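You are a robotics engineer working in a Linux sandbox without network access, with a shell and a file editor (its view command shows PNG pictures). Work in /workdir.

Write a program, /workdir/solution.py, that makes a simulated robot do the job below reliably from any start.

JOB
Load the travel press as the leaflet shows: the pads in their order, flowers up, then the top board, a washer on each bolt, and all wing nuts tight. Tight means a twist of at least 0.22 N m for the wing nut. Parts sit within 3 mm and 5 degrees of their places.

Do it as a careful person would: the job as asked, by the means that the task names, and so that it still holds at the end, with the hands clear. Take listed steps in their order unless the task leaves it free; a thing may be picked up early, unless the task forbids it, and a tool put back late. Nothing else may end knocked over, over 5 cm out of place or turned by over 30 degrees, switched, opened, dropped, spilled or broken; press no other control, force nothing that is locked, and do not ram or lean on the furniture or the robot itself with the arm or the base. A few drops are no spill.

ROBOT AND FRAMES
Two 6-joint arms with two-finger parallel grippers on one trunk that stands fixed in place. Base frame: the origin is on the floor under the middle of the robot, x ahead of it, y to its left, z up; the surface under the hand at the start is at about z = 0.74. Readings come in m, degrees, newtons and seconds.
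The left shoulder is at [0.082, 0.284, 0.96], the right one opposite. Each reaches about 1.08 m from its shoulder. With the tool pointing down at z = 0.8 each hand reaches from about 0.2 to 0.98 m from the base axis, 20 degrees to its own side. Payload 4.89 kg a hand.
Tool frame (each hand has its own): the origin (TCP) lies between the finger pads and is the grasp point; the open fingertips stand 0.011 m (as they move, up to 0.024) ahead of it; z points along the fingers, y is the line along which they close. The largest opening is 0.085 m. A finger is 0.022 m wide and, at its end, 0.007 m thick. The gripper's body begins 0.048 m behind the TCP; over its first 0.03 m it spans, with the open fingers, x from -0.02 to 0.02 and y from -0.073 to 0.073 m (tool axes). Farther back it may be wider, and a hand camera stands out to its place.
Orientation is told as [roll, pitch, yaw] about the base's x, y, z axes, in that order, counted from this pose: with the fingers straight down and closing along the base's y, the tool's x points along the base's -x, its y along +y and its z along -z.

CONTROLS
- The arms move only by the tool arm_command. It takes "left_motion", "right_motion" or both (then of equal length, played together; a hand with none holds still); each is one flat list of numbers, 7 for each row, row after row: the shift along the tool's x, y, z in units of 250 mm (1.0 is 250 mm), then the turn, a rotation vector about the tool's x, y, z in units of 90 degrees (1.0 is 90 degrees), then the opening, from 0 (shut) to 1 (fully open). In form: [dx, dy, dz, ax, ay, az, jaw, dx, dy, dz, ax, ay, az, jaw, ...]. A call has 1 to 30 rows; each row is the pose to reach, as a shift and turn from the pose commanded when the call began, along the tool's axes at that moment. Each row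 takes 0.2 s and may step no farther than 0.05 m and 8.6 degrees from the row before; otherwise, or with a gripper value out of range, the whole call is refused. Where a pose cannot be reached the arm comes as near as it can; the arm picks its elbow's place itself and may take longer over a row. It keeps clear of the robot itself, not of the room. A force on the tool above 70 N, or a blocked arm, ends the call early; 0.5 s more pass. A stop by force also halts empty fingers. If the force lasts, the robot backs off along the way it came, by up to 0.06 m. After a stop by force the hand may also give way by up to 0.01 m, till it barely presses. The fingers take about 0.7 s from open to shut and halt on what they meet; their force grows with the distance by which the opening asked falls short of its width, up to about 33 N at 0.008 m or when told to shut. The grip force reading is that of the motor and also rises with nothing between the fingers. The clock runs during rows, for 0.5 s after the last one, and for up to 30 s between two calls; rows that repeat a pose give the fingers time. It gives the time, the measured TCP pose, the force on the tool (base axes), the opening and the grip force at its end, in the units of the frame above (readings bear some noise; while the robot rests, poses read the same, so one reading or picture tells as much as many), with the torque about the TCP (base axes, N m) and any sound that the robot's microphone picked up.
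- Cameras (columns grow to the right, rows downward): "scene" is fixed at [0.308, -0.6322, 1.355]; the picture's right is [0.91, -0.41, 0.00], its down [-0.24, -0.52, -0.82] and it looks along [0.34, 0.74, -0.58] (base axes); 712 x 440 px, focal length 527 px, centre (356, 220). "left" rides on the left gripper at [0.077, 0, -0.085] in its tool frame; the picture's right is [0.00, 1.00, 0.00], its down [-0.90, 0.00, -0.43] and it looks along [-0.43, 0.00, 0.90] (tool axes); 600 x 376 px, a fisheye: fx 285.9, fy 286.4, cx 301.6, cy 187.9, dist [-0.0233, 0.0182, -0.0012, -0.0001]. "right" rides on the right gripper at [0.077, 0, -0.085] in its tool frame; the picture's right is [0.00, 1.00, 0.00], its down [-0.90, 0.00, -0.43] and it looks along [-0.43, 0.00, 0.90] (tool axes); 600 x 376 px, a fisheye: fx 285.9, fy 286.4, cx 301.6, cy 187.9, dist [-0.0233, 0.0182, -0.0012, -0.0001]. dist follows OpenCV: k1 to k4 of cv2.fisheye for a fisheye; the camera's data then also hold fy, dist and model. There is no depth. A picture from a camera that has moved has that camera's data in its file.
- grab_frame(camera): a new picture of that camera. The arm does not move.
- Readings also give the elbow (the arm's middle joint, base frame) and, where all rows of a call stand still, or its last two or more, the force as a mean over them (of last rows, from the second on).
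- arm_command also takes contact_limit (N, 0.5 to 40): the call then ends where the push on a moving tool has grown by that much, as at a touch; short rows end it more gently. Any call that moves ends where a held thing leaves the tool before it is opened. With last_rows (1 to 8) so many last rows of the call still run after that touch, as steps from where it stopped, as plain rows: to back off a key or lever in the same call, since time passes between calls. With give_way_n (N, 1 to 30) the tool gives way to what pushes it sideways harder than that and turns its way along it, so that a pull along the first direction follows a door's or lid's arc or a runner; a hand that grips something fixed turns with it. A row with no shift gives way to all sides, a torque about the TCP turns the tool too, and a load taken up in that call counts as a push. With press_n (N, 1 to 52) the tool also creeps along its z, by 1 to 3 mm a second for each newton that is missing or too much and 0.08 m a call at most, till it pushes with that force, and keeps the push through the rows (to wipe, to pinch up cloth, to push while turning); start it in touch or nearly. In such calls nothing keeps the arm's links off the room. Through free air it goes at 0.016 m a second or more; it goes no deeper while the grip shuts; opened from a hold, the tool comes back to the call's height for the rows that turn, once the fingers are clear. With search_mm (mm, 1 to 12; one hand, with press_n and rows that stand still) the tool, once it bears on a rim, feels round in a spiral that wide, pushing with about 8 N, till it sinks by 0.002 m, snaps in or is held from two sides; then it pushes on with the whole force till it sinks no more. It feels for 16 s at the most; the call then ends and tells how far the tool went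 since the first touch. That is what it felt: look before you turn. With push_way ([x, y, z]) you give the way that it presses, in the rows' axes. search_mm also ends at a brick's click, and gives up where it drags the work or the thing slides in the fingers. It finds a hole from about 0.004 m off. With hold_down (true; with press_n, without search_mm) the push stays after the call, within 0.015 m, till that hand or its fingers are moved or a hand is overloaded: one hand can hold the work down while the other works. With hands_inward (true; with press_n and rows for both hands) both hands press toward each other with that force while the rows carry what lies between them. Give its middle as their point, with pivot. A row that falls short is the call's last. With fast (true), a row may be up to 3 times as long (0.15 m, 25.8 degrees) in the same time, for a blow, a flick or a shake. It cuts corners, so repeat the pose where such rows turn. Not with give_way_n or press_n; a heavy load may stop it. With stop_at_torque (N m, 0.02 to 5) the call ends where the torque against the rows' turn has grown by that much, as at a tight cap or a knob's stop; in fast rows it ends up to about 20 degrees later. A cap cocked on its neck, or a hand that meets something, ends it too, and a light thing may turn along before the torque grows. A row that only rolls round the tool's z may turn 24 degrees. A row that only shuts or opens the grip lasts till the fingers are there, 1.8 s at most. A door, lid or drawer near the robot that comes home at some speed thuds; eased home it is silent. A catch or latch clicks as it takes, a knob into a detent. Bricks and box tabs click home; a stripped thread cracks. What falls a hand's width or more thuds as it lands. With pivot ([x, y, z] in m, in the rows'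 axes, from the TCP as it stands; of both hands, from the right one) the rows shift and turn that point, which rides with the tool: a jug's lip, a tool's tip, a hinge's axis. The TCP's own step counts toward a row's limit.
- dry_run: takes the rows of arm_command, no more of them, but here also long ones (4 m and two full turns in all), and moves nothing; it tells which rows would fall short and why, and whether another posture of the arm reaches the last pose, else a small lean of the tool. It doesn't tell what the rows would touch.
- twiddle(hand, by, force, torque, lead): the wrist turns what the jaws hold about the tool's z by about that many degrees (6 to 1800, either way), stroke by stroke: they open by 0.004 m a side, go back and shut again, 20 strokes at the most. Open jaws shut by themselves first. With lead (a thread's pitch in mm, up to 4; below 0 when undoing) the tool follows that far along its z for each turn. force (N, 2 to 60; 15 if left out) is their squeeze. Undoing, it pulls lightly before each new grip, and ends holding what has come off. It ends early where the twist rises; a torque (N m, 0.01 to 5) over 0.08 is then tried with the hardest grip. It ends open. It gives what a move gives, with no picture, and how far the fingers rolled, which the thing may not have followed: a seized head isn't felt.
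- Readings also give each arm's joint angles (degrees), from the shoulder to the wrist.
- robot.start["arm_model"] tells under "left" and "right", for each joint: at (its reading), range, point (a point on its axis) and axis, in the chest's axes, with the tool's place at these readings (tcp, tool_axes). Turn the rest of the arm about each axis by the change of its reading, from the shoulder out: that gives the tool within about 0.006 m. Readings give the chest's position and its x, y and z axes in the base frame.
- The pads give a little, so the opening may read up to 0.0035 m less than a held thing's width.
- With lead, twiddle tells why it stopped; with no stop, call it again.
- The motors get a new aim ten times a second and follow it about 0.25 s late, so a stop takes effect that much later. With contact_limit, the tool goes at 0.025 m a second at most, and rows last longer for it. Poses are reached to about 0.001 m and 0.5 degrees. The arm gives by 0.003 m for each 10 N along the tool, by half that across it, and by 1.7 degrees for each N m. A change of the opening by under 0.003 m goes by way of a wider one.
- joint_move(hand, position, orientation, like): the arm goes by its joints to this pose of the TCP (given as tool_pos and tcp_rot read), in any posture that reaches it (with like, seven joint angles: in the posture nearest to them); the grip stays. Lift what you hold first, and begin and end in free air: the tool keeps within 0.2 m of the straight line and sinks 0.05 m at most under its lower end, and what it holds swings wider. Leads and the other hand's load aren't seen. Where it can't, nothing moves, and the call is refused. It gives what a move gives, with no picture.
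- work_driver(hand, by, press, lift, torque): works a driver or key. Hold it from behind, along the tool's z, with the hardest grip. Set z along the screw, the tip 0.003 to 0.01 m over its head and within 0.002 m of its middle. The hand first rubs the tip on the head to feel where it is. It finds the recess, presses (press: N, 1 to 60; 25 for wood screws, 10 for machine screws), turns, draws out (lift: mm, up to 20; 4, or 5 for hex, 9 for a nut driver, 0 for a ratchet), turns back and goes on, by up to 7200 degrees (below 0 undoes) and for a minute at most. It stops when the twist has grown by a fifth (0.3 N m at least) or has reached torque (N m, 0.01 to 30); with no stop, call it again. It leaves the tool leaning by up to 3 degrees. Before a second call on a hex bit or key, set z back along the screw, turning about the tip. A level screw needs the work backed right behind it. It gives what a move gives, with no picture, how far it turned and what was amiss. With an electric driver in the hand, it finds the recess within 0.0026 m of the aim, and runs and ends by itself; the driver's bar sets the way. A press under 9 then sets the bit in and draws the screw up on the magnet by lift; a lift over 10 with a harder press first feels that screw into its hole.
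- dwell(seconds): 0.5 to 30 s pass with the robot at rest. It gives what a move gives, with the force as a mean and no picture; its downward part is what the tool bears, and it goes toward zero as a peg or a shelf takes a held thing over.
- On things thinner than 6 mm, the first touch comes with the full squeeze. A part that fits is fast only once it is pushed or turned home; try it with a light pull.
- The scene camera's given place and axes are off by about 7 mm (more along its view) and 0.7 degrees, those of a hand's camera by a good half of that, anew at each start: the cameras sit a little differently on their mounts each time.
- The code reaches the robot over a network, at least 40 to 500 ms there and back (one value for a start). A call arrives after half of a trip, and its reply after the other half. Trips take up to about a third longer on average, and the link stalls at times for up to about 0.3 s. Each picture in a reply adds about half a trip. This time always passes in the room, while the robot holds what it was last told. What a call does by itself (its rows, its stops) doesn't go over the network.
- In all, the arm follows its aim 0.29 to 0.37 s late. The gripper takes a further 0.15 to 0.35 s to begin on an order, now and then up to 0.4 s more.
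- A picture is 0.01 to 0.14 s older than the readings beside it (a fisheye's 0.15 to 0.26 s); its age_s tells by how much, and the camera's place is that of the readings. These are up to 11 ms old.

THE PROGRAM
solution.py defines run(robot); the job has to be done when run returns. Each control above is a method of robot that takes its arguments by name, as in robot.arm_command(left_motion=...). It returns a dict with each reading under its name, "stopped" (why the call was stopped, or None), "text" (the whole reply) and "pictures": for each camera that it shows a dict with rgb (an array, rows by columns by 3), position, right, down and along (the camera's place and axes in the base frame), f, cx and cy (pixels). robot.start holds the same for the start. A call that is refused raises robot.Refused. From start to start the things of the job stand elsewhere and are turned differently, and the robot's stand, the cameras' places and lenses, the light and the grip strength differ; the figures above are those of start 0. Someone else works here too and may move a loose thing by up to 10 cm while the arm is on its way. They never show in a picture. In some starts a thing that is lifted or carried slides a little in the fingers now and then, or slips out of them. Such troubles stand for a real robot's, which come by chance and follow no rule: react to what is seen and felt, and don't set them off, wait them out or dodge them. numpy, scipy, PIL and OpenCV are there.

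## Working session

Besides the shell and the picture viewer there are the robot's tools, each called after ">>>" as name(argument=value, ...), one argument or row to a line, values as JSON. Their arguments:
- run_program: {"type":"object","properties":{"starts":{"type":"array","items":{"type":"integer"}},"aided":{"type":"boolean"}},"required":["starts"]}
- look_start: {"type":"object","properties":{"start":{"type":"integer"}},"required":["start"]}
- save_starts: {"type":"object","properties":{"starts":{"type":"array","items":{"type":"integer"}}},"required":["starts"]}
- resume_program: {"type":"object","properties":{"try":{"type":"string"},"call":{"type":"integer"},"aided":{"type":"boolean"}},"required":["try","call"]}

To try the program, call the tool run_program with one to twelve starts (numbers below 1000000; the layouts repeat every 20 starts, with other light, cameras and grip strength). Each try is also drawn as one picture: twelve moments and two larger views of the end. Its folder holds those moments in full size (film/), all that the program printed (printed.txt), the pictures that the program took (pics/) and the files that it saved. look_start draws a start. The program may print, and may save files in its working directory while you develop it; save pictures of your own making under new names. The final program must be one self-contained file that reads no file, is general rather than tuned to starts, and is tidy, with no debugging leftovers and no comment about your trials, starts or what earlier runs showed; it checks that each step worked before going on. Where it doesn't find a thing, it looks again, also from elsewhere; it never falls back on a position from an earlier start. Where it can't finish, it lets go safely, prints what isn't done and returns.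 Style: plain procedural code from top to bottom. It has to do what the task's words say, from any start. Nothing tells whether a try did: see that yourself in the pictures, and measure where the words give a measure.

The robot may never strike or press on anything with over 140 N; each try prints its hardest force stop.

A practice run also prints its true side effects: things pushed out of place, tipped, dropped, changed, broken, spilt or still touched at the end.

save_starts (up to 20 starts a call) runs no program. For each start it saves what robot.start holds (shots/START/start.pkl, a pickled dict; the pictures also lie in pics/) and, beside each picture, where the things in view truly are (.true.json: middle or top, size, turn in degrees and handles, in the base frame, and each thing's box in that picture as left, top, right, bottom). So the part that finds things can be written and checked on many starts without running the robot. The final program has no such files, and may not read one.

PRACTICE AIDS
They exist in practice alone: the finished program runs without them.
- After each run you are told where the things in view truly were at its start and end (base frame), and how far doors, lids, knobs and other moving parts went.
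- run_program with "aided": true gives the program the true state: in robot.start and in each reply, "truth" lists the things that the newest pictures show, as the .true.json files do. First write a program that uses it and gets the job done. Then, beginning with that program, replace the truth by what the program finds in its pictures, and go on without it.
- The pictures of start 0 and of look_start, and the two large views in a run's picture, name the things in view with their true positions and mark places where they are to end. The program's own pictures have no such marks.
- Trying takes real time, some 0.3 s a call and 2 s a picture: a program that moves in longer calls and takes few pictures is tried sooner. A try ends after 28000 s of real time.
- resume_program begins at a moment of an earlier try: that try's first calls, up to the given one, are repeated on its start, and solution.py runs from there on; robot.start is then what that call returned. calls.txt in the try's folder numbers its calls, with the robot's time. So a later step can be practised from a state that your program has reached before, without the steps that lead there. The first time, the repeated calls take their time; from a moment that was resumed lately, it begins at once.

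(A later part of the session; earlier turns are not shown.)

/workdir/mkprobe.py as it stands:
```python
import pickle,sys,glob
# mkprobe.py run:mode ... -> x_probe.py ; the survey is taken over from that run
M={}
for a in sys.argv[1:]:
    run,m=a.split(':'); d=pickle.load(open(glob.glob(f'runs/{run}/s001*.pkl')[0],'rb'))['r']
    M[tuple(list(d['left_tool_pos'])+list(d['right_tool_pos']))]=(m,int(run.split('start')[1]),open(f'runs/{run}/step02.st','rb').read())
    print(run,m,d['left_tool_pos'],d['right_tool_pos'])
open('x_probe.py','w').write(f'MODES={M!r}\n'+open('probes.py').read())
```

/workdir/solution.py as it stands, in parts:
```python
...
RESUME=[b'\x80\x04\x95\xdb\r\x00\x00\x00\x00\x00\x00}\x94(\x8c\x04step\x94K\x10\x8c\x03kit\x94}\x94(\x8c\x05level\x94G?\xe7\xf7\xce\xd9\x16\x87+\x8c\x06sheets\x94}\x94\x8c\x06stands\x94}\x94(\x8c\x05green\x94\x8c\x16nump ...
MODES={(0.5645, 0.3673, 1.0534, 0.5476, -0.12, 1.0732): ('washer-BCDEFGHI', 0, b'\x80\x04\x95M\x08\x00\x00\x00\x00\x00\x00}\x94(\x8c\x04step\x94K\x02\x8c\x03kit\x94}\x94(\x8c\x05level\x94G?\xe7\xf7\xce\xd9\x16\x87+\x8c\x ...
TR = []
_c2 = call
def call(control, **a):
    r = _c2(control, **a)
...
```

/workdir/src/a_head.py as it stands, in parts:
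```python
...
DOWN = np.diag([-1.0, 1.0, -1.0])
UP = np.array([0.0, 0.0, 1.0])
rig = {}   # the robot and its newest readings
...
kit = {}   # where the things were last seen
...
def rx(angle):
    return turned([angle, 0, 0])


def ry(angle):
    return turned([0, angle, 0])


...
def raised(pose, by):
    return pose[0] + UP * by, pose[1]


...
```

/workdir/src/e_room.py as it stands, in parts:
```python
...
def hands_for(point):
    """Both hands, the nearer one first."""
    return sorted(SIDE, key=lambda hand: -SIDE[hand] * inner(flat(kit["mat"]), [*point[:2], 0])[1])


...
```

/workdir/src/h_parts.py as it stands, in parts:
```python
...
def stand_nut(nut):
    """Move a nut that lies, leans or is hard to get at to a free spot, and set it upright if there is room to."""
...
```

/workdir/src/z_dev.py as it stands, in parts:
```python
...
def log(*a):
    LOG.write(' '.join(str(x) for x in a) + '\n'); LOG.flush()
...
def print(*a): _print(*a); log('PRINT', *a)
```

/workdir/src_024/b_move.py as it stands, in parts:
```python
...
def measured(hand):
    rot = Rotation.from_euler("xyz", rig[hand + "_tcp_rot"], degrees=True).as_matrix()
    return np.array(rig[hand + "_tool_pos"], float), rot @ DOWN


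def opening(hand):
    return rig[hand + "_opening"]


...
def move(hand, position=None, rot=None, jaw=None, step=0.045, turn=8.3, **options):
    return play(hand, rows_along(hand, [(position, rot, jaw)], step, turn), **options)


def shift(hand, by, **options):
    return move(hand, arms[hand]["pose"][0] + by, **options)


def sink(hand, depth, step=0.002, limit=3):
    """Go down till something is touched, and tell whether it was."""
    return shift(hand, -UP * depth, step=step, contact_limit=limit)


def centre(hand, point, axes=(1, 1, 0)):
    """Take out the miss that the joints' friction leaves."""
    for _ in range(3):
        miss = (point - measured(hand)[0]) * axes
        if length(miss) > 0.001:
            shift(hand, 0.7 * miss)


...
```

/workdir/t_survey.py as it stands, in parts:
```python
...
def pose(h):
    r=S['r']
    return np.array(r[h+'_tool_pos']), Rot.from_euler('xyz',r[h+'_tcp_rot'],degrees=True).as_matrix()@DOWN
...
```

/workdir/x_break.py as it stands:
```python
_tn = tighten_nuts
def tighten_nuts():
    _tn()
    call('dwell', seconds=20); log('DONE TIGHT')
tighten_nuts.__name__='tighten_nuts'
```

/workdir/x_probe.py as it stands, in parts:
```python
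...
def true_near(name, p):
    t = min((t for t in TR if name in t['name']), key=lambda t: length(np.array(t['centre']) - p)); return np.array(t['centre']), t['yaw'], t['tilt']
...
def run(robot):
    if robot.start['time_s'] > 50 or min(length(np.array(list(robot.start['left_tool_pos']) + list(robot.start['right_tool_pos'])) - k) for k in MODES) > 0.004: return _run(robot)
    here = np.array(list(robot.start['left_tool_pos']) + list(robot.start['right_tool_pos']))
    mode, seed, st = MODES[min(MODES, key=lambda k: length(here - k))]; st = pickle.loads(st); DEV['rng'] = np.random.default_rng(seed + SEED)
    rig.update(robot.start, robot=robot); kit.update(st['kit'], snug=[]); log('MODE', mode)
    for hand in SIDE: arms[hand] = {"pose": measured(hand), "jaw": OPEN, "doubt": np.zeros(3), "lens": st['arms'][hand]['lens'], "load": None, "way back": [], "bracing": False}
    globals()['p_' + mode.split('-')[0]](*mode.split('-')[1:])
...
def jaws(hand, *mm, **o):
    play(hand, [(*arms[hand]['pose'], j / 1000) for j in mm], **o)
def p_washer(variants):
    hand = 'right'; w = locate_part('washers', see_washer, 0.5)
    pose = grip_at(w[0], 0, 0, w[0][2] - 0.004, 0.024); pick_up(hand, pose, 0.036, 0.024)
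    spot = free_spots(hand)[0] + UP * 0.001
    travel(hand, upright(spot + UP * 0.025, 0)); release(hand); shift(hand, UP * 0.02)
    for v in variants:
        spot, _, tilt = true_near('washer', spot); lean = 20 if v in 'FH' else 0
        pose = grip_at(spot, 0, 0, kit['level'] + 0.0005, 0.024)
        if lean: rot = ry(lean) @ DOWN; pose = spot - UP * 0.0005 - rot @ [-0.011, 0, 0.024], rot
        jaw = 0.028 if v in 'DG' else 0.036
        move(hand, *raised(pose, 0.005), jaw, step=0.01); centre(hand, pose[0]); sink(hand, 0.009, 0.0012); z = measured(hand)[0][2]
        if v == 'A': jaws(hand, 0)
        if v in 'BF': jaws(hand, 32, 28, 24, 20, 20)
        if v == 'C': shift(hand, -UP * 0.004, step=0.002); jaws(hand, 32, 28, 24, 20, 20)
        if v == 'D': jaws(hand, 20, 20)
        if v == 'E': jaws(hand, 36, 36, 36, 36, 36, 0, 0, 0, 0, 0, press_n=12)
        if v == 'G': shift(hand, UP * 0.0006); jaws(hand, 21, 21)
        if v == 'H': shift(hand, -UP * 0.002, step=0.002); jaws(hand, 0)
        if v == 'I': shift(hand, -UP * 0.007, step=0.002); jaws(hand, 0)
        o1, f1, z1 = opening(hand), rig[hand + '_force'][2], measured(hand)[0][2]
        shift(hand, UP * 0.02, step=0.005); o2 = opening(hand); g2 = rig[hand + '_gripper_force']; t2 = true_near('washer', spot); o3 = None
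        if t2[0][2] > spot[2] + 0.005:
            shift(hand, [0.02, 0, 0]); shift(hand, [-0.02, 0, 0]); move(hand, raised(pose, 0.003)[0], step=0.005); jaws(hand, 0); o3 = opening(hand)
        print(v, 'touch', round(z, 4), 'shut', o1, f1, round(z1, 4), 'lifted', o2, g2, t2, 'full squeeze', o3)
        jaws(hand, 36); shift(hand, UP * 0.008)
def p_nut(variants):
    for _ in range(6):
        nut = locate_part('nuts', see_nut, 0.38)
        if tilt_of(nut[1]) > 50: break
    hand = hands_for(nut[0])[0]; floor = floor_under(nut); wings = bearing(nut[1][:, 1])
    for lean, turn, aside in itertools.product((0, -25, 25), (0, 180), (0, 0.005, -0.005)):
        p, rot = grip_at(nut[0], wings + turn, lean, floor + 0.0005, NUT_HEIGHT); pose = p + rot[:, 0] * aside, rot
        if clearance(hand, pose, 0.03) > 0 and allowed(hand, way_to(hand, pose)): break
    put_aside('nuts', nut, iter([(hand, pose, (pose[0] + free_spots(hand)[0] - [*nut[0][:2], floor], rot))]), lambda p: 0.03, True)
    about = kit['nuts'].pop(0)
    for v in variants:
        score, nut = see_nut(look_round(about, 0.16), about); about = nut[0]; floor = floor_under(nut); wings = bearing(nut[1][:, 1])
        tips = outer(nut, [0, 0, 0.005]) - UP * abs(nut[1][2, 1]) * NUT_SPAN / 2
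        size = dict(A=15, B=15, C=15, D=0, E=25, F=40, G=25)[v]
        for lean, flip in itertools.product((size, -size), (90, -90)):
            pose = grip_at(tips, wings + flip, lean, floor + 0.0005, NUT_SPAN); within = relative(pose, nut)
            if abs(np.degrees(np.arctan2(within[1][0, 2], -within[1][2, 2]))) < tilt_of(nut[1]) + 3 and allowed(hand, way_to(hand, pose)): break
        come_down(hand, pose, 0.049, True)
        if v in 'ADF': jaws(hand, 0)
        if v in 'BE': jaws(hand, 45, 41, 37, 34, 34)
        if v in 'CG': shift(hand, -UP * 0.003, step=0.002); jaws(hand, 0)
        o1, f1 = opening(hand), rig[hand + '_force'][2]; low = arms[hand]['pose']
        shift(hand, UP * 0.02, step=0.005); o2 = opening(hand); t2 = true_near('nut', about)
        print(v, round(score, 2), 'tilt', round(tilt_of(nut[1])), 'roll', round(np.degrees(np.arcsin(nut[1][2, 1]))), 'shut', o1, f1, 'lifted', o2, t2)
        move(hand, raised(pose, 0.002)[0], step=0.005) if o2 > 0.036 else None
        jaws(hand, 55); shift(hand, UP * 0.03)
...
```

```bash
cd /workdir && for r in 015_start15 015_start19 015_start12 024_start53; do echo == $r; grep -B5 -A3 -m1 '^PRINT.*slipped' runs/$r/log.txt | cut -c1-260; done
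```

```text
== 015_start15
381 586.5 lay_washer/pick_up/come_down/travel r [445.9,-152.4,803.1] [0.2,0.0,-0.2] [0.4,0.7,0.3] T 0.01 o 36.4 0.0  
382 587.4 lay_washer/pick_up/come_down/centre r [447.7,-152.2,802.1] [0.2,0.0,-0.2] [0.3,0.0,-0.2] T -0.01 o 36.4 0.1  
383 589.3 lay_washer/pick_up/come_down/sink r [447.9,-152.2,780.3] [0.2,0.0,-0.2] [0.5,0.5,-1.2] T 0.0 o 36.4 0.0  
384 590.6 lay_washer/pick_up/grasp r [448.8,-152.5,780.6] [0.2,0.0,-0.2] [0.0,-0.5,-0.7] T 0.02 o 24.0 31.6  | washe[448,-152,758]-90,2
385 592.0 lay_washer/pick_up r [448.4,-151.6,798.1] [0.2,0.1,-0.2] [0.2,-1.0,-0.1] T -0.01 o 0.1 25.9 >> stopped in row 4 (right hand): the held thing left the tool; the commanded pose is now the measured one | washe[448,-139,755]-90,24
PRINT lay_washer (-1, -1) - the part slipped out of the fingers
386 592.9 let_go l [459.3,519.6,997.8] [0.1,0.1,-0.1] [1.4,0.0,0.1] T -0.01 o 85.4 0.0  
387 594.6 let_go r [448.5,-151.5,884.6] [0.2,0.0,-0.2] [-0.4,-0.5,-0.9] T -0.03 o 0.1 25.9  
389 596.7 lay_washer/locate_washer/nearest/search_metal/overview/look_near/look/travel l [454.4,418.5,956.5] [0.2,15.1,0.0] [0.3,0.3,0.1] T 0.02 o 85.4 0.1  
== 015_start19
422 836.9 start_nut/seat/sink r [653.4,222.2,841.5] [0.0,0.0,178.4] [0.7,1.9,0.6] T 0.0 o 38.9 26.8 >> TOUCH | wing[654,222,814]89,3
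423 838.3 start_nut/seat r [656.6,223.7,843.6] [0.1,0.0,178.4] [0.0,-0.4,-0.3] T -0.02 o 38.9 27.1  
424 840.1 start_nut/seat/sink r [656.8,223.9,842.6] [0.1,0.0,178.4] [-0.6,0.9,0.6] T 0.0 o 38.9 26.7 >> TOUCH 
425 841.5 start_nut/seat r [653.6,224.4,844.2] [0.1,0.0,178.4] [0.9,-0.1,0.4] T -0.02 o 38.9 27.2  
426 843.2 start_nut/seat/sink r [653.7,223.3,843.0] [0.0,0.0,178.4] [-0.6,-3.6,1.2] T -0.01 o 19.9 1.7 >> TOUCH | green[605,175,766]-84,0 pink[606,173,774]-83,0 blue[604,175,778]-85,0 white[605,173,781]-85,0 top[605,174,799]-85,0 washe[663,125,794]-75,0 washe[
PRINT start_nut (1, 1) - the part slipped out of the fingers
427 844.4 let_go l [459.7,520.5,998.8] [0.1,0.1,0.0] [1.0,0.1,-0.6] T 0.02 o 85.2 0.0  | green[607,178,766]-81,0 pink[608,177,774]-80,0 blue[606,178,778]-82,0 white[607,177,781]-82,0 top[607,178,799]-82,0 washe[667,131,794]-73,0 washe[561,116,794]-80,0 washe[6
428 845.9 let_go r [654.3,224.6,861.1] [0.2,-0.1,178.4] [-0.3,0.4,0.8] T 0.01 o 0.0 21.3 >> stopped in row 3 (right hand): the held thing left the tool; the commanded pose is now the measured one | pink[608,177,774]-81,0 wing[653,238,813]92,0
429 847.5 let_go r [654.6,224.5,883.1] [0.1,0.0,178.4] [0.5,0.1,-0.9] T -0.04 o 0.0 21.7  
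== 015_start12
583 1005.5 start_nut/stand_nut/pick_up/come_down/travel r [535.1,-334.0,787.2] [-0.1,-15.0,87.8] [0.0,0.9,0.2] T 0.0 o 49.4 0.0  
584 1006.5 start_nut/stand_nut/pick_up/come_down/centre r [534.2,-334.3,787.2] [-0.1,-15.0,87.8] [-0.9,0.3,-0.1] T 0.0 o 49.4 0.0  
585 1008.4 start_nut/stand_nut/pick_up/come_down/sink r [534.0,-334.4,765.5] [-0.1,-15.0,87.8] [0.1,-0.3,-0.2] T 0.0 o 49.4 0.2  
586 1010.3 start_nut/stand_nut/pick_up/grasp r [535.5,-335.4,770.5] [0.1,-14.9,87.7] [1.2,-1.3,12.2] T 0.04 o 25.2 26.9  | wing[531,-326,751]-7,93
587 1011.8 start_nut/stand_nut/pick_up r [532.6,-335.3,794.5] [-0.1,-15.0,87.7] [0.6,0.1,0.3] T -0.03 o 18.0 26.7  | wing[530,-327,776]-29,83
PRINT start_nut (1, -1) - the part slipped out of the fingers
588 1012.7 let_go l [294.7,271.1,882.3] [0.3,10.3,-19.9] [-0.5,-0.3,-0.4] T -0.03 o 85.2 0.1  
589 1014.4 let_go r [532.9,-335.8,883.9] [0.0,-15.0,87.7] [0.1,-0.2,-0.2] T 0.04 o 18.0 26.5  | wing[530,-328,866]-29,83
591 1017.3 start_nut/locate_nut/nearest/search_metal/overview/look_near/look/travel l [453.3,420.3,956.2] [0.4,15.4,0.3] [-0.9,0.0,-0.2] T -0.02 o 85.2 0.0  
== 024_start53
242 415.1 lay_top/fit_top/pick_up/come_down/travel/steer r [865.8,10.9,809.2] [-0.6,0.0,-44.8] [0.5,0.1,-0.3] T 0.03 o 40.6 0.1  
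243 417.3 lay_top/fit_top/pick_up/come_down/sink r [865.9,10.7,785.8] [-0.5,0.0,-44.9] [0.7,-0.8,-0.2] T 0.01 o 40.6 0.0  
244 418.6 lay_top/fit_top/pick_up/grasp r [866.0,10.8,785.9] [-0.5,0.0,-44.8] [-0.1,-0.9,1.0] T 0.02 o 16.3 28.8  
245 420.2 lay_top/fit_top/pick_up r [866.7,10.2,815.3] [-0.5,0.0,-44.9] [-0.2,0.3,0.3] T 0.0 o 15.6 0.1  | top[867,10,765]-45,0
246 421.4 lay_top/fit_top r [867.5,10.3,832.0] [-0.8,0.1,-44.9] [0.9,-0.1,-1.1] T 0.01 o 0.0 22.4 >> stopped in row 3 (right hand): the held thing left the tool; the commanded pose is now the measured one 
PRINT lay_top - the part slipped out of the fingers
247 422.8 let_go r [862.7,10.0,877.0] [-0.2,-0.1,-44.9] [0.7,-0.1,-0.3] T -0.01 o 0.0 21.7 >> right hand out of reach, approached as far as the arm can: row 3 (row 3: joint 3 at its end (1 is at the shoul 
PRINT letting go - the right arm fell short
248 427.8 withdraw/travel/steer r [457.6,-521.7,986.8] [0.1,-0.7,0.0] [1.0,-0.2,-0.4] T -0.01 o 85.0 0.3  
```

```bash
cd /workdir && python - <<'E'
s=open('probes.py').read()
s=s.replace("    rig.update(robot.start, robot=robot); kit.update(st","    RESUME.clear(); rig.update(robot.start, robot=robot); kit.update(st",1)
i=s.index("    for v in variants:\n        spot, _"); j=s.index("def p_nut")
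s=s[:i]+'''    for lean, off, roll, deeper, to in ((35, 0, 0, 0, 21), (45, 0, 0, 0, 0), (10, 3, 0, 0, 21), (20, 3, 0, 1, 22.5), (55, 0, 0, 1, 21), (0, 0, 0, 0, 21), (0, 2, 0, 0, 21), (0, 11, 3, 0, 21), (30, -2, 0, 0, 0)):
        spot, _, tilt = true_near('washer', spot)
        rot = ry(lean) @ rx(roll) @ DOWN; pose = spot + [off / 1000, 0, -0.0005] - rot @ [-0.011, 0, 0.024], rot
        move(hand, *raised(pose, 0.008), 0.032, step=0.01); centre(hand, pose[0]); sink(hand, 0.012, 0.0012); z = measured(hand)[0][2] - pose[0][2]
        if deeper: shift(hand, -UP * 0.001 * deeper)
        jaws(hand, 28, to, to)
        o1, f1, z1 = opening(hand), rig[hand + '_force'][2], measured(hand)[0][2] - pose[0][2]
        shift(hand, UP * 0.012, step=0.003); o2 = opening(hand); g2 = rig[hand + '_gripper_force']; t2 = true_near('washer', spot); o3 = None
        if t2[0][2] > spot[2] + 0.005:
            shift(hand, [0.02, 0, 0]); shift(hand, [-0.02, 0, 0]); move(hand, raised(pose, 0.003)[0], step=0.005); jaws(hand, 0); o3 = opening(hand)
        print(lean, off, roll, deeper, to, 'touch', round(z, 4), 'shut', o1, f1, round(z1, 4), 'lifted', o2, g2, t2, 'full squeeze', o3)
        jaws(hand, 32); shift(hand, UP * 0.008)
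'''+s[j:]
i=s.index("    hand = hands_for(nut[0])[0]; floor"); j=s.index("    about = kit['nuts'].pop(0)")
s=s[:i]+"    hand = hands_for(nut[0])[0]; stand_nut(nut)\n"+s[j:]
open('probes.py','w').write(s)
E
python mkprobe.py 024_start0:washer-B 024_start49:nut-ABCDEFG 024_start3:drop-g24 024_start6:drop-g9 024_start44:drop-g18 && python mk.py extra=x_probe.py resume=024_start41:16
```

```text
024_start0 washer-B [0.5645, 0.3673, 1.0534] [0.5476, -0.12, 1.0732]
024_start49 nut-ABCDEFG [0.5254, 0.3439, 1.0145] [0.5269, -0.1911, 1.0605]
024_start3 drop-g24 [0.5387, 0.1554, 1.0902] [0.6703, -0.3576, 1.0337]
024_start6 drop-g9 [0.7075, 0.2878, 1.0124] [0.5385, -0.2791, 1.0309]
024_start44 drop-g18 [0.5669, 0.4732, 1.0869] [0.5572, -0.062, 1.0803]
024_start41 16 call 626
1919 lines
unused: ['__doc__', 'p_drop', 'p_nut', 'p_washer']
```

>>> run_program(
  starts=[0,49,3,6,44],
  aided=true,
)

```text
start 0: the program ran to its end; ended at 133 s after 79 calls; force stops 0; side effects: none; picture: runs/026_start0/film.png
truly, at the start (base frame, m): green blotting pad middle [0.727, 0.3, 0.775], turned -87.0 degrees; yellow blotting pad middle [0.57, 0.455, 0.775], turned -94.0 degrees; pink blotting pad middle [0.727, 0.455, 0.775], turned -88.0 degrees; blue blotting pad middle [0.57, 0.3, 0.775], turned -92.0 degrees; white blotting pad middle [0.727, -0.215, 0.775], turned -86.0 degrees; travel press top middle [0.72, -0.055, 0.765], turned -90.0 degrees; washer middle [0.598, -0.02, 0.758], turned -90.0 degrees; washer middle [0.598, -0.086, 0.758], turned -90.0 degrees; washer middle [0.598, -0.152, 0.758], turned -90.0 degrees; washer middle [0.598, -0.218, 0.758], turned -90.0 degrees; wing nut middle [0.519, 0.16, 0.759], turned 35.0 degrees; wing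 nut middle [0.667, -0.298, 0.759], turned 136.0 degrees; wing nut middle [0.483, -0.082, 0.75], turned -114.0 degrees; wing nut middle [0.503, 0.031, 0.759], turned -100.0 degrees; travel press work board middle [0.652, 0.12, 0.756], turned -90.0 degrees; travel press base middle [0.652, 0.12, 0.777], turned -90.0 degrees
truly, at the end (base frame, m): green blotting pad middle [0.727, 0.3, 0.775], turned -87.0 degrees; yellow blotting pad middle [0.57, 0.455, 0.775], turned -94.0 degrees; pink blotting pad middle [0.727, 0.455, 0.775], turned -88.0 degrees; blue blotting pad middle [0.57, 0.3, 0.775], turned -92.0 degrees; white blotting pad middle [0.727, -0.215, 0.775], turned -86.0 degrees; travel press top middle [0.72, -0.055, 0.765], turned -90.0 degrees; washer middle [0.598, -0.02, 0.758], turned -90.0 degrees; washer middle [0.598, -0.086, 0.758], turned -90.0 degrees; washer middle [0.598, -0.152, 0.758], turned -90.0 degrees; washer middle [0.527, -0.161, 0.75], turned -92.0 degrees; wing nut middle [0.519, 0.16, 0.759], turned 35.0 degrees; wing nut middle [0.667, -0.298, 0.759], turned 136.0 degrees; wing nut middle [0.483, -0.082, 0.75], turned -114.0 degrees; wing nut middle [0.503, 0.031, 0.759], turned -100.0 degrees; travel press base middle [0.652, 0.12, 0.777], turned -90.0 degrees; travel press work board middle [0.652, 0.12, 0.756], turned -90.0 degrees
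35 0 0 0 21 touch -0.001 shut 0.0238 1.2 -0.0005 lifted 0.0207 0.0 (array([ 0.531, -0.16 ,  0.75 ]), -89.0, 0) full squeeze None
45 0 0 0 0 touch -0.0011 shut 0.0 5.5 0.0014 lifted 0.0 26.6 (array([ 0.528, -0.161,  0.75 ]), -90.0, 0) full squeeze None
10 3 0 0 21 touch -0.0013 shut 0.0226 2.9 0.0002 lifted 0.0205 0.2 (array([ 0.527, -0.161,  0.75 ]), -90.0, 0) full squeeze None
20 3 0 1 22.5 touch -0.0012 shut 0.0227 3.6 -0.0005 lifted 0.0221 0.1 (array([ 0.527, -0.161,  0.75 ]), -89.0, 0) full squeeze None
55 0 0 1 21 touch -0.0008 shut 0.022 2.3 -0.0005 lifted 0.0209 0.0 (array([ 0.525, -0.161,  0.75 ]), -90.0, 0) full squeeze None
0 0 0 0 21 touch -0.0013 shut 0.0214 5.6 0.001 lifted 0.0207 0.0 (array([ 0.525, -0.161,  0.75 ]), -90.0, 0) full squeeze None
0 2 0 0 21 touch -0.0012 shut 0.0214 6.4 0.0012 lifted 0.0214 0.1 (array([ 0.525, -0.161,  0.75 ]), -90.0, 0) full squeeze None
0 11 3 0 21 touch -0.0002 shut 0.021 3.4 0.0014 lifted 0.021 0.1 (array([ 0.525, -0.161,  0.75 ]), -90.0, 0) full squeeze None
30 -2 0 0 0 touch -0.0012 shut 0.0002 6.4 0.0009 lifted 0.0002 26.4 (array([ 0.527, -0.161,  0.75 ]), -92.0, 0) full squeeze None

start 49: the program ran to its end; ended at 398 s after 212 calls; force stops 0; side effects: none; picture: runs/026_start49/film.png
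truly, at the start (base frame, m): green blotting pad middle [0.627, 0.3, 0.775], turned -87.0 degrees; yellow blotting pad middle [0.47, 0.455, 0.775], turned -94.0 degrees; pink blotting pad middle [0.627, 0.455, 0.775], turned -88.0 degrees; blue blotting pad middle [0.47, 0.3, 0.775], turned -92.0 degrees; white blotting pad middle [0.627, -0.215, 0.775], turned -86.0 degrees; travel press top middle [0.62, -0.055, 0.765], turned -90.0 degrees; washer middle [0.498, -0.02, 0.758], turned -90.0 degrees; washer middle [0.498, -0.086, 0.758], turned -90.0 degrees; washer middle [0.498, -0.152, 0.758], turned -90.0 degrees; washer middle [0.498, -0.218, 0.758], turned -90.0 degrees; wing nut middle [0.441, 0.207, 0.759], turned -72.0 degrees; wing nut middle [0.639, -0.319, 0.747], turned -39.0 degrees; wing nut middle [0.442, -0.189, 0.759], turned -49.0 degrees; wing nut middle [0.443, -0.316, 0.75], turned 3.0 degrees; travel press work board middle [0.552, 0.12, 0.756], turned -90.0 degrees; travel press base middle [0.552, 0.12, 0.777], turned -90.0 degrees
truly, at the end (base frame, m): green blotting pad middle [0.627, 0.3, 0.775], turned -87.0 degrees; yellow blotting pad middle [0.47, 0.455, 0.775], turned -94.0 degrees; pink blotting pad middle [0.627, 0.455, 0.775], turned -88.0 degrees; blue blotting pad middle [0.47, 0.3, 0.775], turned -92.0 degrees; white blotting pad middle [0.627, -0.215, 0.775], turned -86.0 degrees; travel press top middle [0.62, -0.055, 0.765], turned -90.0 degrees; washer middle [0.498, -0.02, 0.758], turned -90.0 degrees; washer middle [0.498, -0.086, 0.758], turned -90.0 degrees; washer middle [0.498, -0.152, 0.758], turned -90.0 degrees; washer middle [0.498, -0.218, 0.758], turned -90.0 degrees; wing nut middle [0.441, 0.207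, 0.759], turned -72.0 degrees; wing nut middle [0.422, -0.013, 0.755], turned -43.0 degrees; wing nut middle [0.442, -0.189, 0.759], turned -49.0 degrees; wing nut middle [0.443, -0.316, 0.75], turned 3.0 degrees; travel press base middle [0.552, 0.12, 0.777], turned -90.0 degrees; travel press work board middle [0.552, 0.12, 0.756], turned -90.0 degrees
A 0.63 tilt 116 roll 0 shut 0.0393 5.8 lifted 0.0393 (array([ 0.425, -0.005,  0.774]), -39.0, 117)
B 0.61 tilt 116 roll 2 shut 0.0393 7.3 lifted 0.0393 (array([ 0.424, -0.006,  0.773]), -39.0, 117)
C 0.62 tilt 115 roll 4 shut 0.039 10.3 lifted 0.039 (array([ 0.423, -0.007,  0.771]), -40.0, 117)
D 0.6 tilt 115 roll 2 shut 0.0393 5.7 lifted 0.0393 (array([ 0.423, -0.008,  0.775]), -39.0, 114)
E 0.6 tilt 94 roll 13 shut 0.0378 3.3 lifted 0.0378 (array([ 0.423, -0.005,  0.774]), -37.0, 90)
F 0.58 tilt 94 roll 13 shut 0.0386 3.5 lifted 0.0386 (array([ 0.424, -0.006,  0.775]), -38.0, 90)
G 0.61 tilt 117 roll 2 shut 0.0392 13.0 lifted 0.0392 (array([ 0.422, -0.011,  0.77 ]), -43.0, 117)

start 3: the program ran to its end; ended at 188 s after 79 calls; force stops 0; side effects: none; picture: runs/026_start3/film.png
truly, at the start (base frame, m): green blotting pad middle [0.677, 0.2, 0.775], turned -87.0 degrees; yellow blotting pad middle [0.52, 0.355, 0.775], turned -94.0 degrees; pink blotting pad middle [0.677, 0.355, 0.775], turned -88.0 degrees; blue blotting pad middle [0.52, 0.2, 0.775], turned -92.0 degrees; white blotting pad middle [0.677, -0.315, 0.775], turned -86.0 degrees; travel press top middle [0.67, -0.155, 0.765], turned -90.0 degrees; washer middle [0.548, -0.12, 0.758], turned -90.0 degrees; washer middle [0.548, -0.186, 0.758], turned -90.0 degrees; washer middle [0.548, -0.252, 0.758], turned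 -90.0 degrees; washer middle [0.548, -0.318, 0.758], turned -90.0 degrees; wing nut middle [0.617, -0.248, 0.759], turned -176.0 degrees; wing nut middle [0.478, -0.32, 0.759], turned -113.0 degrees; wing nut middle [0.542, -0.072, 0.759], turned 0.0 degrees; wing nut middle [0.477, -0.073, 0.759], turned -120.0 degrees; travel press base middle [0.602, 0.02, 0.777], turned -90.0 degrees; travel press work board middle [0.602, 0.02, 0.756], turned -90.0 degrees
truly, at the end (base frame, m): green blotting pad middle [0.602, 0.022, 0.766], turned -91.0 degrees; yellow blotting pad middle [0.52, 0.355, 0.775], turned -94.0 degrees; pink blotting pad middle [0.677, 0.355, 0.775], turned -88.0 degrees; blue blotting pad middle [0.52, 0.2, 0.775], turned -92.0 degrees; white blotting pad middle [0.677, -0.315, 0.775], turned -86.0 degrees; travel press top middle [0.67, -0.155, 0.765], turned -90.0 degrees; washer middle [0.548, -0.12, 0.758], turned -90.0 degrees; washer middle [0.548, -0.186, 0.758], turned -90.0 degrees; washer middle [0.548, -0.252, 0.758], turned -90.0 degrees; washer middle [0.548, -0.318, 0.758], turned -90.0 degrees; wing nut middle [0.617, -0.248, 0.759], turned -176.0 degrees; wing nut middle [0.478, -0.32, 0.759], turned -113.0 degrees; wing nut middle [0.542, -0.07, 0.759], turned 12.0 degrees; wing nut middle [0.477, -0.073, 0.759], turned -120.0 degrees; travel press base middle [0.602, 0.02, 0.777], turned -90.0 degrees; travel press work board middle [0.602, 0.02, 0.756], turned -90.0 degrees
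lay_pad green - the part slipped out of the fingers

start 6: the program ran to its end; ended at 142 s after 66 calls; force stops 0; side effects: none; picture: runs/026_start6/film.png
truly, at the start (base frame, m): green blotting pad middle [0.627, 0.2, 0.775], turned -87.0 degrees; yellow blotting pad middle [0.47, 0.355, 0.775], turned -94.0 degrees; pink blotting pad middle [0.627, 0.355, 0.775], turned -88.0 degrees; blue blotting pad middle [0.47, 0.2, 0.775], turned -92.0 degrees; white blotting pad middle [0.627, -0.315, 0.775], turned -86.0 degrees; travel press top middle [0.62, -0.155, 0.765], turned -90.0 degrees; washer middle [0.498, -0.12, 0.758], turned -90.0 degrees; washer middle [0.498, -0.186, 0.758], turned -90.0 degrees; washer middle [0.498, -0.252, 0.758], turned -90.0 degrees; washer middle [0.498, -0.318, 0.758], turned -90.0 degrees; wing nut middle [0.494, -0.391, 0.759], turned -58.0 degrees; wing nut middle [0.428, 0.021, 0.759], turned -123.0 degrees; wing nut middle [0.423, -0.147, 0.759], turned 170.0 degrees; wing nut middle [0.404, -0.316, 0.759], turned -88.0 degrees; travel press work board middle [0.552, 0.02, 0.756], turned -90.0 degrees; travel press base middle [0.552, 0.02, 0.777], turned -90.0 degrees
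truly, at the end (base frame, m): green blotting pad middle [0.552, 0.022, 0.766], turned -90.0 degrees; yellow blotting pad middle [0.47, 0.355, 0.775], turned -94.0 degrees; pink blotting pad middle [0.627, 0.355, 0.775], turned -88.0 degrees; blue blotting pad middle [0.47, 0.2, 0.775], turned -92.0 degrees; white blotting pad middle [0.627, -0.315, 0.775], turned -86.0 degrees; travel press top middle [0.62, -0.155, 0.765], turned -90.0 degrees; washer middle [0.498, -0.12, 0.758], turned -90.0 degrees; washer middle [0.498, -0.186, 0.758], turned -90.0 degrees; washer middle [0.498, -0.252, 0.758], turned -90.0 degrees; washer middle [0.498, -0.318, 0.758], turned -90.0 degrees; wing nut middle [0.428, 0.021, 0.759], turned -123.0 degrees; wing nut middle [0.423, -0.147, 0.759], turned 170.0 degrees; wing nut middle [0.404, -0.316, 0.759], turned -88.0 degrees; travel press base middle [0.552, 0.02, 0.777], turned -90.0 degrees; travel press work board middle [0.552, 0.02, 0.756], turned -90.0 degrees; travel press leaflet middle [0.863, -0.053, 0.873], turned -81.0 degrees
lay_pad green - the part slipped out of the fingers

start 44: the program ran to its end; ended at 216 s after 81 calls; force stops 0; side effects: none; picture: runs/026_start44/film.png
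truly, at the start (base frame, m): green blotting pad middle [0.677, 0.35, 0.775], turned -87.0 degrees; yellow blotting pad middle [0.52, 0.505, 0.775], turned -94.0 degrees; pink blotting pad middle [0.677, 0.505, 0.775], turned -88.0 degrees; blue blotting pad middle [0.52, 0.35, 0.775], turned -92.0 degrees; white blotting pad middle [0.677, -0.165, 0.775], turned -86.0 degrees; travel press top middle [0.67, -0.005, 0.765], turned -90.0 degrees; washer middle [0.548, 0.03, 0.758], turned -90.0 degrees; washer middle [0.548, -0.036, 0.758], turned -90.0 degrees; washer middle [0.548, -0.102, 0.758], turned -90.0 degrees; washer middle [0.548, -0.168, 0.758], turned -90.0 degrees; wing nut middle [0.431, -0.061, 0.75], turned -63.0 degrees; wing nut middle [0.413, 0.09, 0.75], turned 105.0 degrees; wing nut middle [0.496, 0.049, 0.759], turned 115.0 degrees; wing nut middle [0.489, -0.028, 0.759], turned 132.0 degrees; travel press base middle [0.602, 0.17, 0.777], turned -90.0 degrees; travel press work board middle [0.602, 0.17, 0.756], turned -90.0 degrees
truly, at the end (base frame, m): green blotting pad middle [0.602, 0.168, 0.766], turned -90.0 degrees; yellow blotting pad middle [0.52, 0.505, 0.775], turned -94.0 degrees; pink blotting pad middle [0.677, 0.505, 0.775], turned -88.0 degrees; blue blotting pad middle [0.52, 0.35, 0.775], turned -92.0 degrees; white blotting pad middle [0.677, -0.165, 0.775], turned -86.0 degrees; travel press top middle [0.67, -0.005, 0.765], turned -90.0 degrees; washer middle [0.548, 0.03, 0.758], turned -90.0 degrees; washer middle [0.548, -0.036, 0.758], turned -90.0 degrees; washer middle [0.548, -0.102, 0.758], turned -90.0 degrees; washer middle [0.548, -0.168, 0.758], turned -90.0 degrees; wing nut middle [0.431, -0.061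, 0.75], turned -63.0 degrees; wing nut middle [0.413, 0.09, 0.75], turned 105.0 degrees; wing nut middle [0.496, 0.049, 0.759], turned 115.0 degrees; wing nut middle [0.489, -0.028, 0.759], turned 132.0 degrees; travel press base middle [0.602, 0.17, 0.777], turned -90.0 degrees; travel press work board middle [0.602, 0.17, 0.756], turned -90.0 degrees
lay_pad green - the part slipped out of the fingers
```

```bash
cd /workdir && for s in 3 6 44; do echo == $s; grep -A200 '^DROP' runs/026_start$s/log.txt | grep 'green\[\|= choose\|= locate\|fallen\|pad off\|PRINT' | cut -c1-220 | head -9; done; python mk.py extra=x_break.py resume=024_start41:16
```

```text
== 3
19 38.0 lay_pad/set_pad_down/travel/steer r [619.7,-173.9,875.0] [66.0,0.0,0.0] [-0.7,0.2,0.0] T 0.01 o 11.8 0.0  | green[607,-118,772]-80,15 washe[548,-120,759]-90,14 wing[542,-70,759]12,0
PRINT lay_pad green - the part slipped out of the fingers
fallen green [0.708, 0.2004, 0.749] 0
fallen green [0.638, 0.2004, 0.749] 0
fallen green [0.7079, 0.2704, 0.749] 0
fallen green [0.708, 0.1304, 0.749] 0
fallen green [0.6379, 0.2704, 0.749] 0
fallen green [0.638, 0.1304, 0.749] 0
fallen green [0.568, 0.2004, 0.749] 0
== 6
18 32.5 lay_pad/set_pad_down/travel/steer r [627.5,61.6,889.6] [66.4,0.1,2.5] [-0.3,0.4,0.1] T 0.03 o 12.1 0.1  | green[620,110,785]-88,34
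PRINT lay_pad green - the part slipped out of the fingers
fallen green [0.6577, 0.2001, 0.749] 0
fallen green [0.5877, 0.2001, 0.749] 0
fallen green [0.6577, 0.2701, 0.749] 0
fallen green [0.6577, 0.1301, 0.749] 0.7940298507462686
   = locate_sheet [[0.6192, 0.1102, 0.7868], [-33.7, -0.5, 2.8]]  54.3s
   = choose_hold {'hand': 'right', 'side': 90, 'roll': 1, 'turn': 0, 'slope': 45, 'tilt': 21, 'offset': -0.01, 'depth': 0.016, 'swing': 0}  0.2s
43 107.5 lay_pad/take_pad r [631.4,53.4,827.0] [52.1,-0.7,3.0] [0.6,0.1,-0.4] T -0.02 o 4.5 0.5  | green[620,108,787]-88,35
== 44
17 37.6 lay_pad/set_pad_down/travel/steer r [635.5,40.7,889.1] [60.1,0.0,0.9] [0.6,-0.1,0.3] T -0.02 o 12.0 0.1  | green[615,75,783]-63,24
PRINT lay_pad green - the part slipped out of the fingers
fallen green [0.7074, 0.35, 0.749] 0
fallen green [0.6374, 0.35, 0.749] 0
fallen green [0.7074, 0.42, 0.749] 0
fallen green [0.7075, 0.28, 0.749] 0
fallen green [0.6374, 0.42, 0.749] 0
fallen green [0.6375, 0.28, 0.749] 0
fallen green [0.5674, 0.3499, 0.749] 0
024_start41 16 call 626
1845 lines
unused: ['__doc__']
```

>>> resume_program(
  try="024_start41",
  call=626,
  aided=true,
)

```text
start 41: the program ran to its end; ended at 1708 s after 266 calls; force stops 0; side effects: none; picture: runs/027_start41/film.png
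truly, at the start (base frame, m): green blotting pad middle [0.677, 0.3, 0.775], turned -87.0 degrees; yellow blotting pad middle [0.52, 0.455, 0.775], turned -94.0 degrees; pink blotting pad middle [0.677, 0.455, 0.775], turned -88.0 degrees; blue blotting pad middle [0.52, 0.3, 0.775], turned -92.0 degrees; white blotting pad middle [0.677, -0.215, 0.775], turned -86.0 degrees; travel press top middle [0.67, -0.055, 0.765], turned -90.0 degrees; washer middle [0.548, -0.02, 0.758], turned -90.0 degrees; washer middle [0.548, -0.086, 0.758], turned -90.0 degrees; washer middle [0.548, -0.152, 0.758], turned -90.0 degrees; washer middle [0.548, -0.218, 0.758], turned -90.0 degrees; wing nut middle [0.406, -0.214, 0.75], turned -68.0 degrees; wing nut middle [0.49, -0.198, 0.759], turned -39.0 degrees; wing nut middle [0.443, 0.09, 0.759], turned -22.0 degrees; wing nut middle [0.574, -0.28, 0.759], turned 83.0 degrees; travel press work board middle [0.602, 0.12, 0.756], turned -90.0 degrees; travel press base middle [0.602, 0.12, 0.777], turned -90.0 degrees
truly, at the end (base frame, m): green blotting pad middle [0.603, 0.126, 0.766], turned -93.0 degrees; yellow blotting pad middle [0.603, 0.126, 0.77], turned -94.0 degrees; pink blotting pad middle [0.602, 0.124, 0.774], turned -93.0 degrees; blue blotting pad middle [0.602, 0.125, 0.778], turned -93.0 degrees; travel press top middle [0.602, 0.124, 0.8], turned -93.0 degrees; washer middle [0.546, 0.075, 0.795], turned -85.0 degrees; washer middle [0.552, 0.181, 0.795], turned -82.0 degrees; washer middle [0.654, 0.068, 0.795], turned -86.0 degrees; washer middle [0.659, 0.176, 0.795], turned -94.0 degrees; wing nut middle [0.654, 0.068, 0.806], turned 34.0 degrees; wing nut middle [0.546, 0.074, 0.806], turned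 43.0 degrees; wing nut middle [0.66, 0.175, 0.806], turned 12.0 degrees; wing nut middle [0.552, 0.182, 0.806], turned -146.0 degrees
```

```bash
cd /workdir && cat > tight.py <<'E'
import sys,glob,re,numpy as np
for f in sorted(sum((glob.glob(f'runs/{a}*/log.txt') for a in sys.argv[1:] if a!='-v'),[])):
    top=None;step=0;nuts={};T=[];out=[]
    for l in open(f):
        if l.startswith('STEP'): step=int(l.split()[1])
        for n,p,y in re.findall(r'(wing|top)(\[[-\d,]+\])(-?\d+)',l):
            p=np.array(eval(p))
            if n=='top': top=(p,int(y))
            elif step>=16 and top: nuts[tuple(np.sign(p-top[0])[:2].tolist())]=int(y)
        if step==16 and 'turn_nut' in l: T.append(re.search(r' T (\S+)',l)[1].replace('0.','.'))
        if l.startswith(('turned','DONE')) or l.startswith('PRINT') and step>=16:
            if '-v' in sys.argv: print(l.strip()[:22],T[-6:],len(T),top,[(nuts[c]-top[1])%360 for c in sorted(nuts)[::-1]] if top else '')
            out.append(f"{float(l.split()[-1]):.0f}/{T[-1]}" if l[0]=='t' else l.strip()); T=[]
    print(f.split('/')[1],*out,top)
E
python tight.py 027 -v; awk '/^turned/{n++} n==4||n==5' runs/027_start41/log.txt | grep -v 'travel\|PIC' | sed 's/washe\[[^ ]* *//g; s/\(green\|yello\|pink\|blue\|white\)\[[^ ]* *//g; s/tighten_nuts\/tighten_nuts\/tighten_nut//' | cut -c1-170
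```

```text
turned (1, 1) 586.3339 ['.1', '.14', '.14', '.24', '.34', '.45'] 27 (array([600, 121, 800]), -94) [57, 268, 98, 273]
turned (-1, 1) 504.084 ['.21', '.27', '.32', '.3', '.29', '.36'] 18 (array([603, 124, 800]), -92) [105, 269, 314, 273]
turned (1, -1) 496.264 ['.23', '.27', '.27', '.31', '.28', '.37'] 18 (array([601, 124, 800]), -93) [105, 136, 316, 274]
turned (-1, -1) 500.42 ['.32', '.32', '.25', '.33', '.34', '.37'] 17 (array([600, 124, 800]), -93) [105, 135, 314, 136]
turned (1, 1) 2.617991 ['-.06', '.48'] 2 (array([600, 124, 800]), -93) [105, 136, 314, 137]
turned (-1, 1) 10.0365 ['-.09', '.28', '.31', '.31', '.33', '.36'] 6 (array([603, 123, 800]), -93) [105, 136, 308, 137]
turned (1, -1) 10.3774 ['-.09', '.26', '.18', '.28', '.27', '.39'] 6 (array([602, 123, 800]), -93) [105, 128, 307, 137]
turned (-1, -1) 3.8435 ['-.13', '.29', '.44'] 3 (array([602, 123, 800]), -93) [105, 127, 307, 136]
DONE TIGHT [] 0 (array([602, 123, 800]), -93) [105, 127, 307, 136]
027_start41 586/.45 504/.36 496/.37 500/.37 3/.48 10/.36 10/.39 4/.44 DONE TIGHT (array([602, 123, 800]), -93)
turned (-1, -1) 500.42121313875896
790 1508.5 /release r [545.3,73.2,821.6] [0.0,0.2,17.4] [-0.2,-0.1,-0.1] T -0.01 o 34.7 0.0  
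791 1510.0  r [545.0,73.0,851.3] [0.0,0.2,17.4] [-0.1,-0.3,0.1] T -0.02 o 34.7 0.0  
792 1511.7 /let_go l [707.5,188.4,779.3] [-0.3,-36.0,-136.2] [0.5,0.2,-0.6] T 0.01 o 0.3 35.9  
793 1513.8 /let_go l [707.2,188.1,885.6] [-0.2,-36.0,-136.2] [-0.2,0.3,-0.2] T 0.02 o 0.3 36.4  
794 DRY /locate_press/look_near/look/allowed left hand would fall short: row 10, 11, 12, 13, 14, 15 (row 10: the arm would meet the other arm; short by 0.011 m and 8.0 de
795 1518.6 /locate_press/look_near/look/allowed/make_room/steer r [466.2,-521.8,999.7] [0.1,0.1,0.6] [-0.1,0.7,-0.7] T 0.02 o 34.7 0.1  
   = see_press True [0.601, 0.1249, -3.162] 0.5s
804 1535.4 /brace_press/centre r [496.9,67.4,842.9] [48.1,-0.2,-47.5] [-0.1,0.1,-0.4] T 0.03 o 0.1 36.1  
805 1536.5 /brace_press/centre r [497.0,68.8,842.8] [48.1,-0.2,-47.5] [0.6,-0.9,0.4] T -0.02 o 0.1 36.4  
806 1540.2 /brace_press/sink r [497.2,69.7,773.1] [48.1,-0.2,-47.5] [-0.5,0.4,0.0] T 0.01 o 0.1 36.4  
nut on 0.6776096820831299 [ 0.0015 -0.0005  0.    ]
812 1550.3 /come_down/centre l [659.5,175.7,846.8] [0.1,0.3,-9.5] [-0.6,0.1,0.1] T -0.02 o 32.4 0.1  
813 1552.6 /come_down/sink l [659.5,175.8,822.8] [0.1,0.4,-9.5] [-0.7,0.4,-0.7] T 0.02 o 32.4 0.1  
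814 1553.8 /come_down/centre l [658.0,174.8,822.6] [0.1,0.3,-9.5] [0.4,0.4,0.7] T -0.03 o 32.4 0.1  
815 1555.0 /come_down/centre l [659.0,175.6,822.8] [0.1,0.3,-9.5] [-0.4,-0.6,-0.2] T -0.01 o 32.4 0.0  
816 1556.6 /grasp l [659.0,175.6,822.7] [0.1,0.3,-9.5] [-1.4,-0.4,0.4] T 0.05 o 14.4 45.4  
817 1559.2 /square_press r [509.2,69.5,773.3] [48.0,-0.1,-47.4] [-6.3,-0.8,3.3] T 0.01 o 0.1 36.1  | wing[655,69,806]43,0 wing[547,73,806]44,0
818 1560.5 /turn_nut l [659.6,176.0,822.6] [0.4,0.0,-11.7] [2.6,-0.4,0.0] T -0.06 o 14.4 45.1 >> stopped in row 3 (left hand): the torque grew by the amount asked; the co
819 1561.6 /feels_tight/turn_nut l [659.7,176.0,822.6] [0.3,0.0,-12.7] [1.2,-1.2,0.2] T 0.48 o 14.7 45.1  | wing[660,176,806]12,0
turned (1, 1) 2.6179911506577156
820 1563.3 /release l [659.7,176.0,822.7] [0.3,0.0,-13.3] [0.9,-0.4,0.3] T -0.03 o 34.4 0.0  
821 1564.8  l [659.5,177.3,852.6] [0.3,0.0,-13.3] [-1.0,0.6,0.9] T 0.02 o 34.4 0.1  
nut on 0.5961242914199829 [ 0.002 -0.001  0.   ]
827 1575.7 /come_down/sink l [551.9,180.4,822.3] [-0.1,0.1,20.1] [0.7,0.4,-0.1] T -0.06 o 31.7 0.1  
828 1577.8 /grasp l [551.8,180.6,822.3] [-0.1,0.1,20.1] [0.1,1.0,-0.1] T -0.02 o 14.6 44.9  | top[603,124,800]-93,0
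829 1578.9 /square_press r [509.5,69.3,773.3] [48.0,-0.2,-47.5] [-3.0,0.0,0.0] T 0.0 o 0.1 36.2  
830 1580.2 /turn_nut l [552.6,180.8,822.3] [-0.1,0.0,18.0] [0.5,-0.3,0.8] T -0.09 o 14.6 44.9 >> stopped in row 3 (left hand): the torque grew by the amount asked; the co
831 1581.3 /feels_tight/turn_nut l [552.7,180.8,822.3] [-0.1,0.0,17.1] [1.2,0.6,0.3] T 0.28 o 14.6 45.0  
832 1582.5 /feels_tight/turn_nut l [552.7,180.8,822.3] [-0.1,0.0,15.4] [0.6,-0.5,-0.5] T 0.31 o 14.6 44.9  | wing[553,181,806]-140,0
833 1583.6 /feels_tight/turn_nut l [552.8,180.9,822.3] [-0.1,0.0,13.6] [-0.3,-0.7,0.0] T 0.31 o 14.6 44.8  | wing[553,181,806]-142,0
834 1584.7 /feels_tight/turn_nut l [552.8,180.9,822.3] [-0.1,0.0,11.8] [0.5,0.6,0.7] T 0.33 o 14.6 45.0  | wing[553,181,806]-143,0
835 1585.8 /feels_tight/turn_nut l [552.8,180.9,822.3] [-0.1,0.0,10.1] [0.0,-0.6,-0.1] T 0.36 o 14.6 44.6  | wing[553,181,806]-145,0
```

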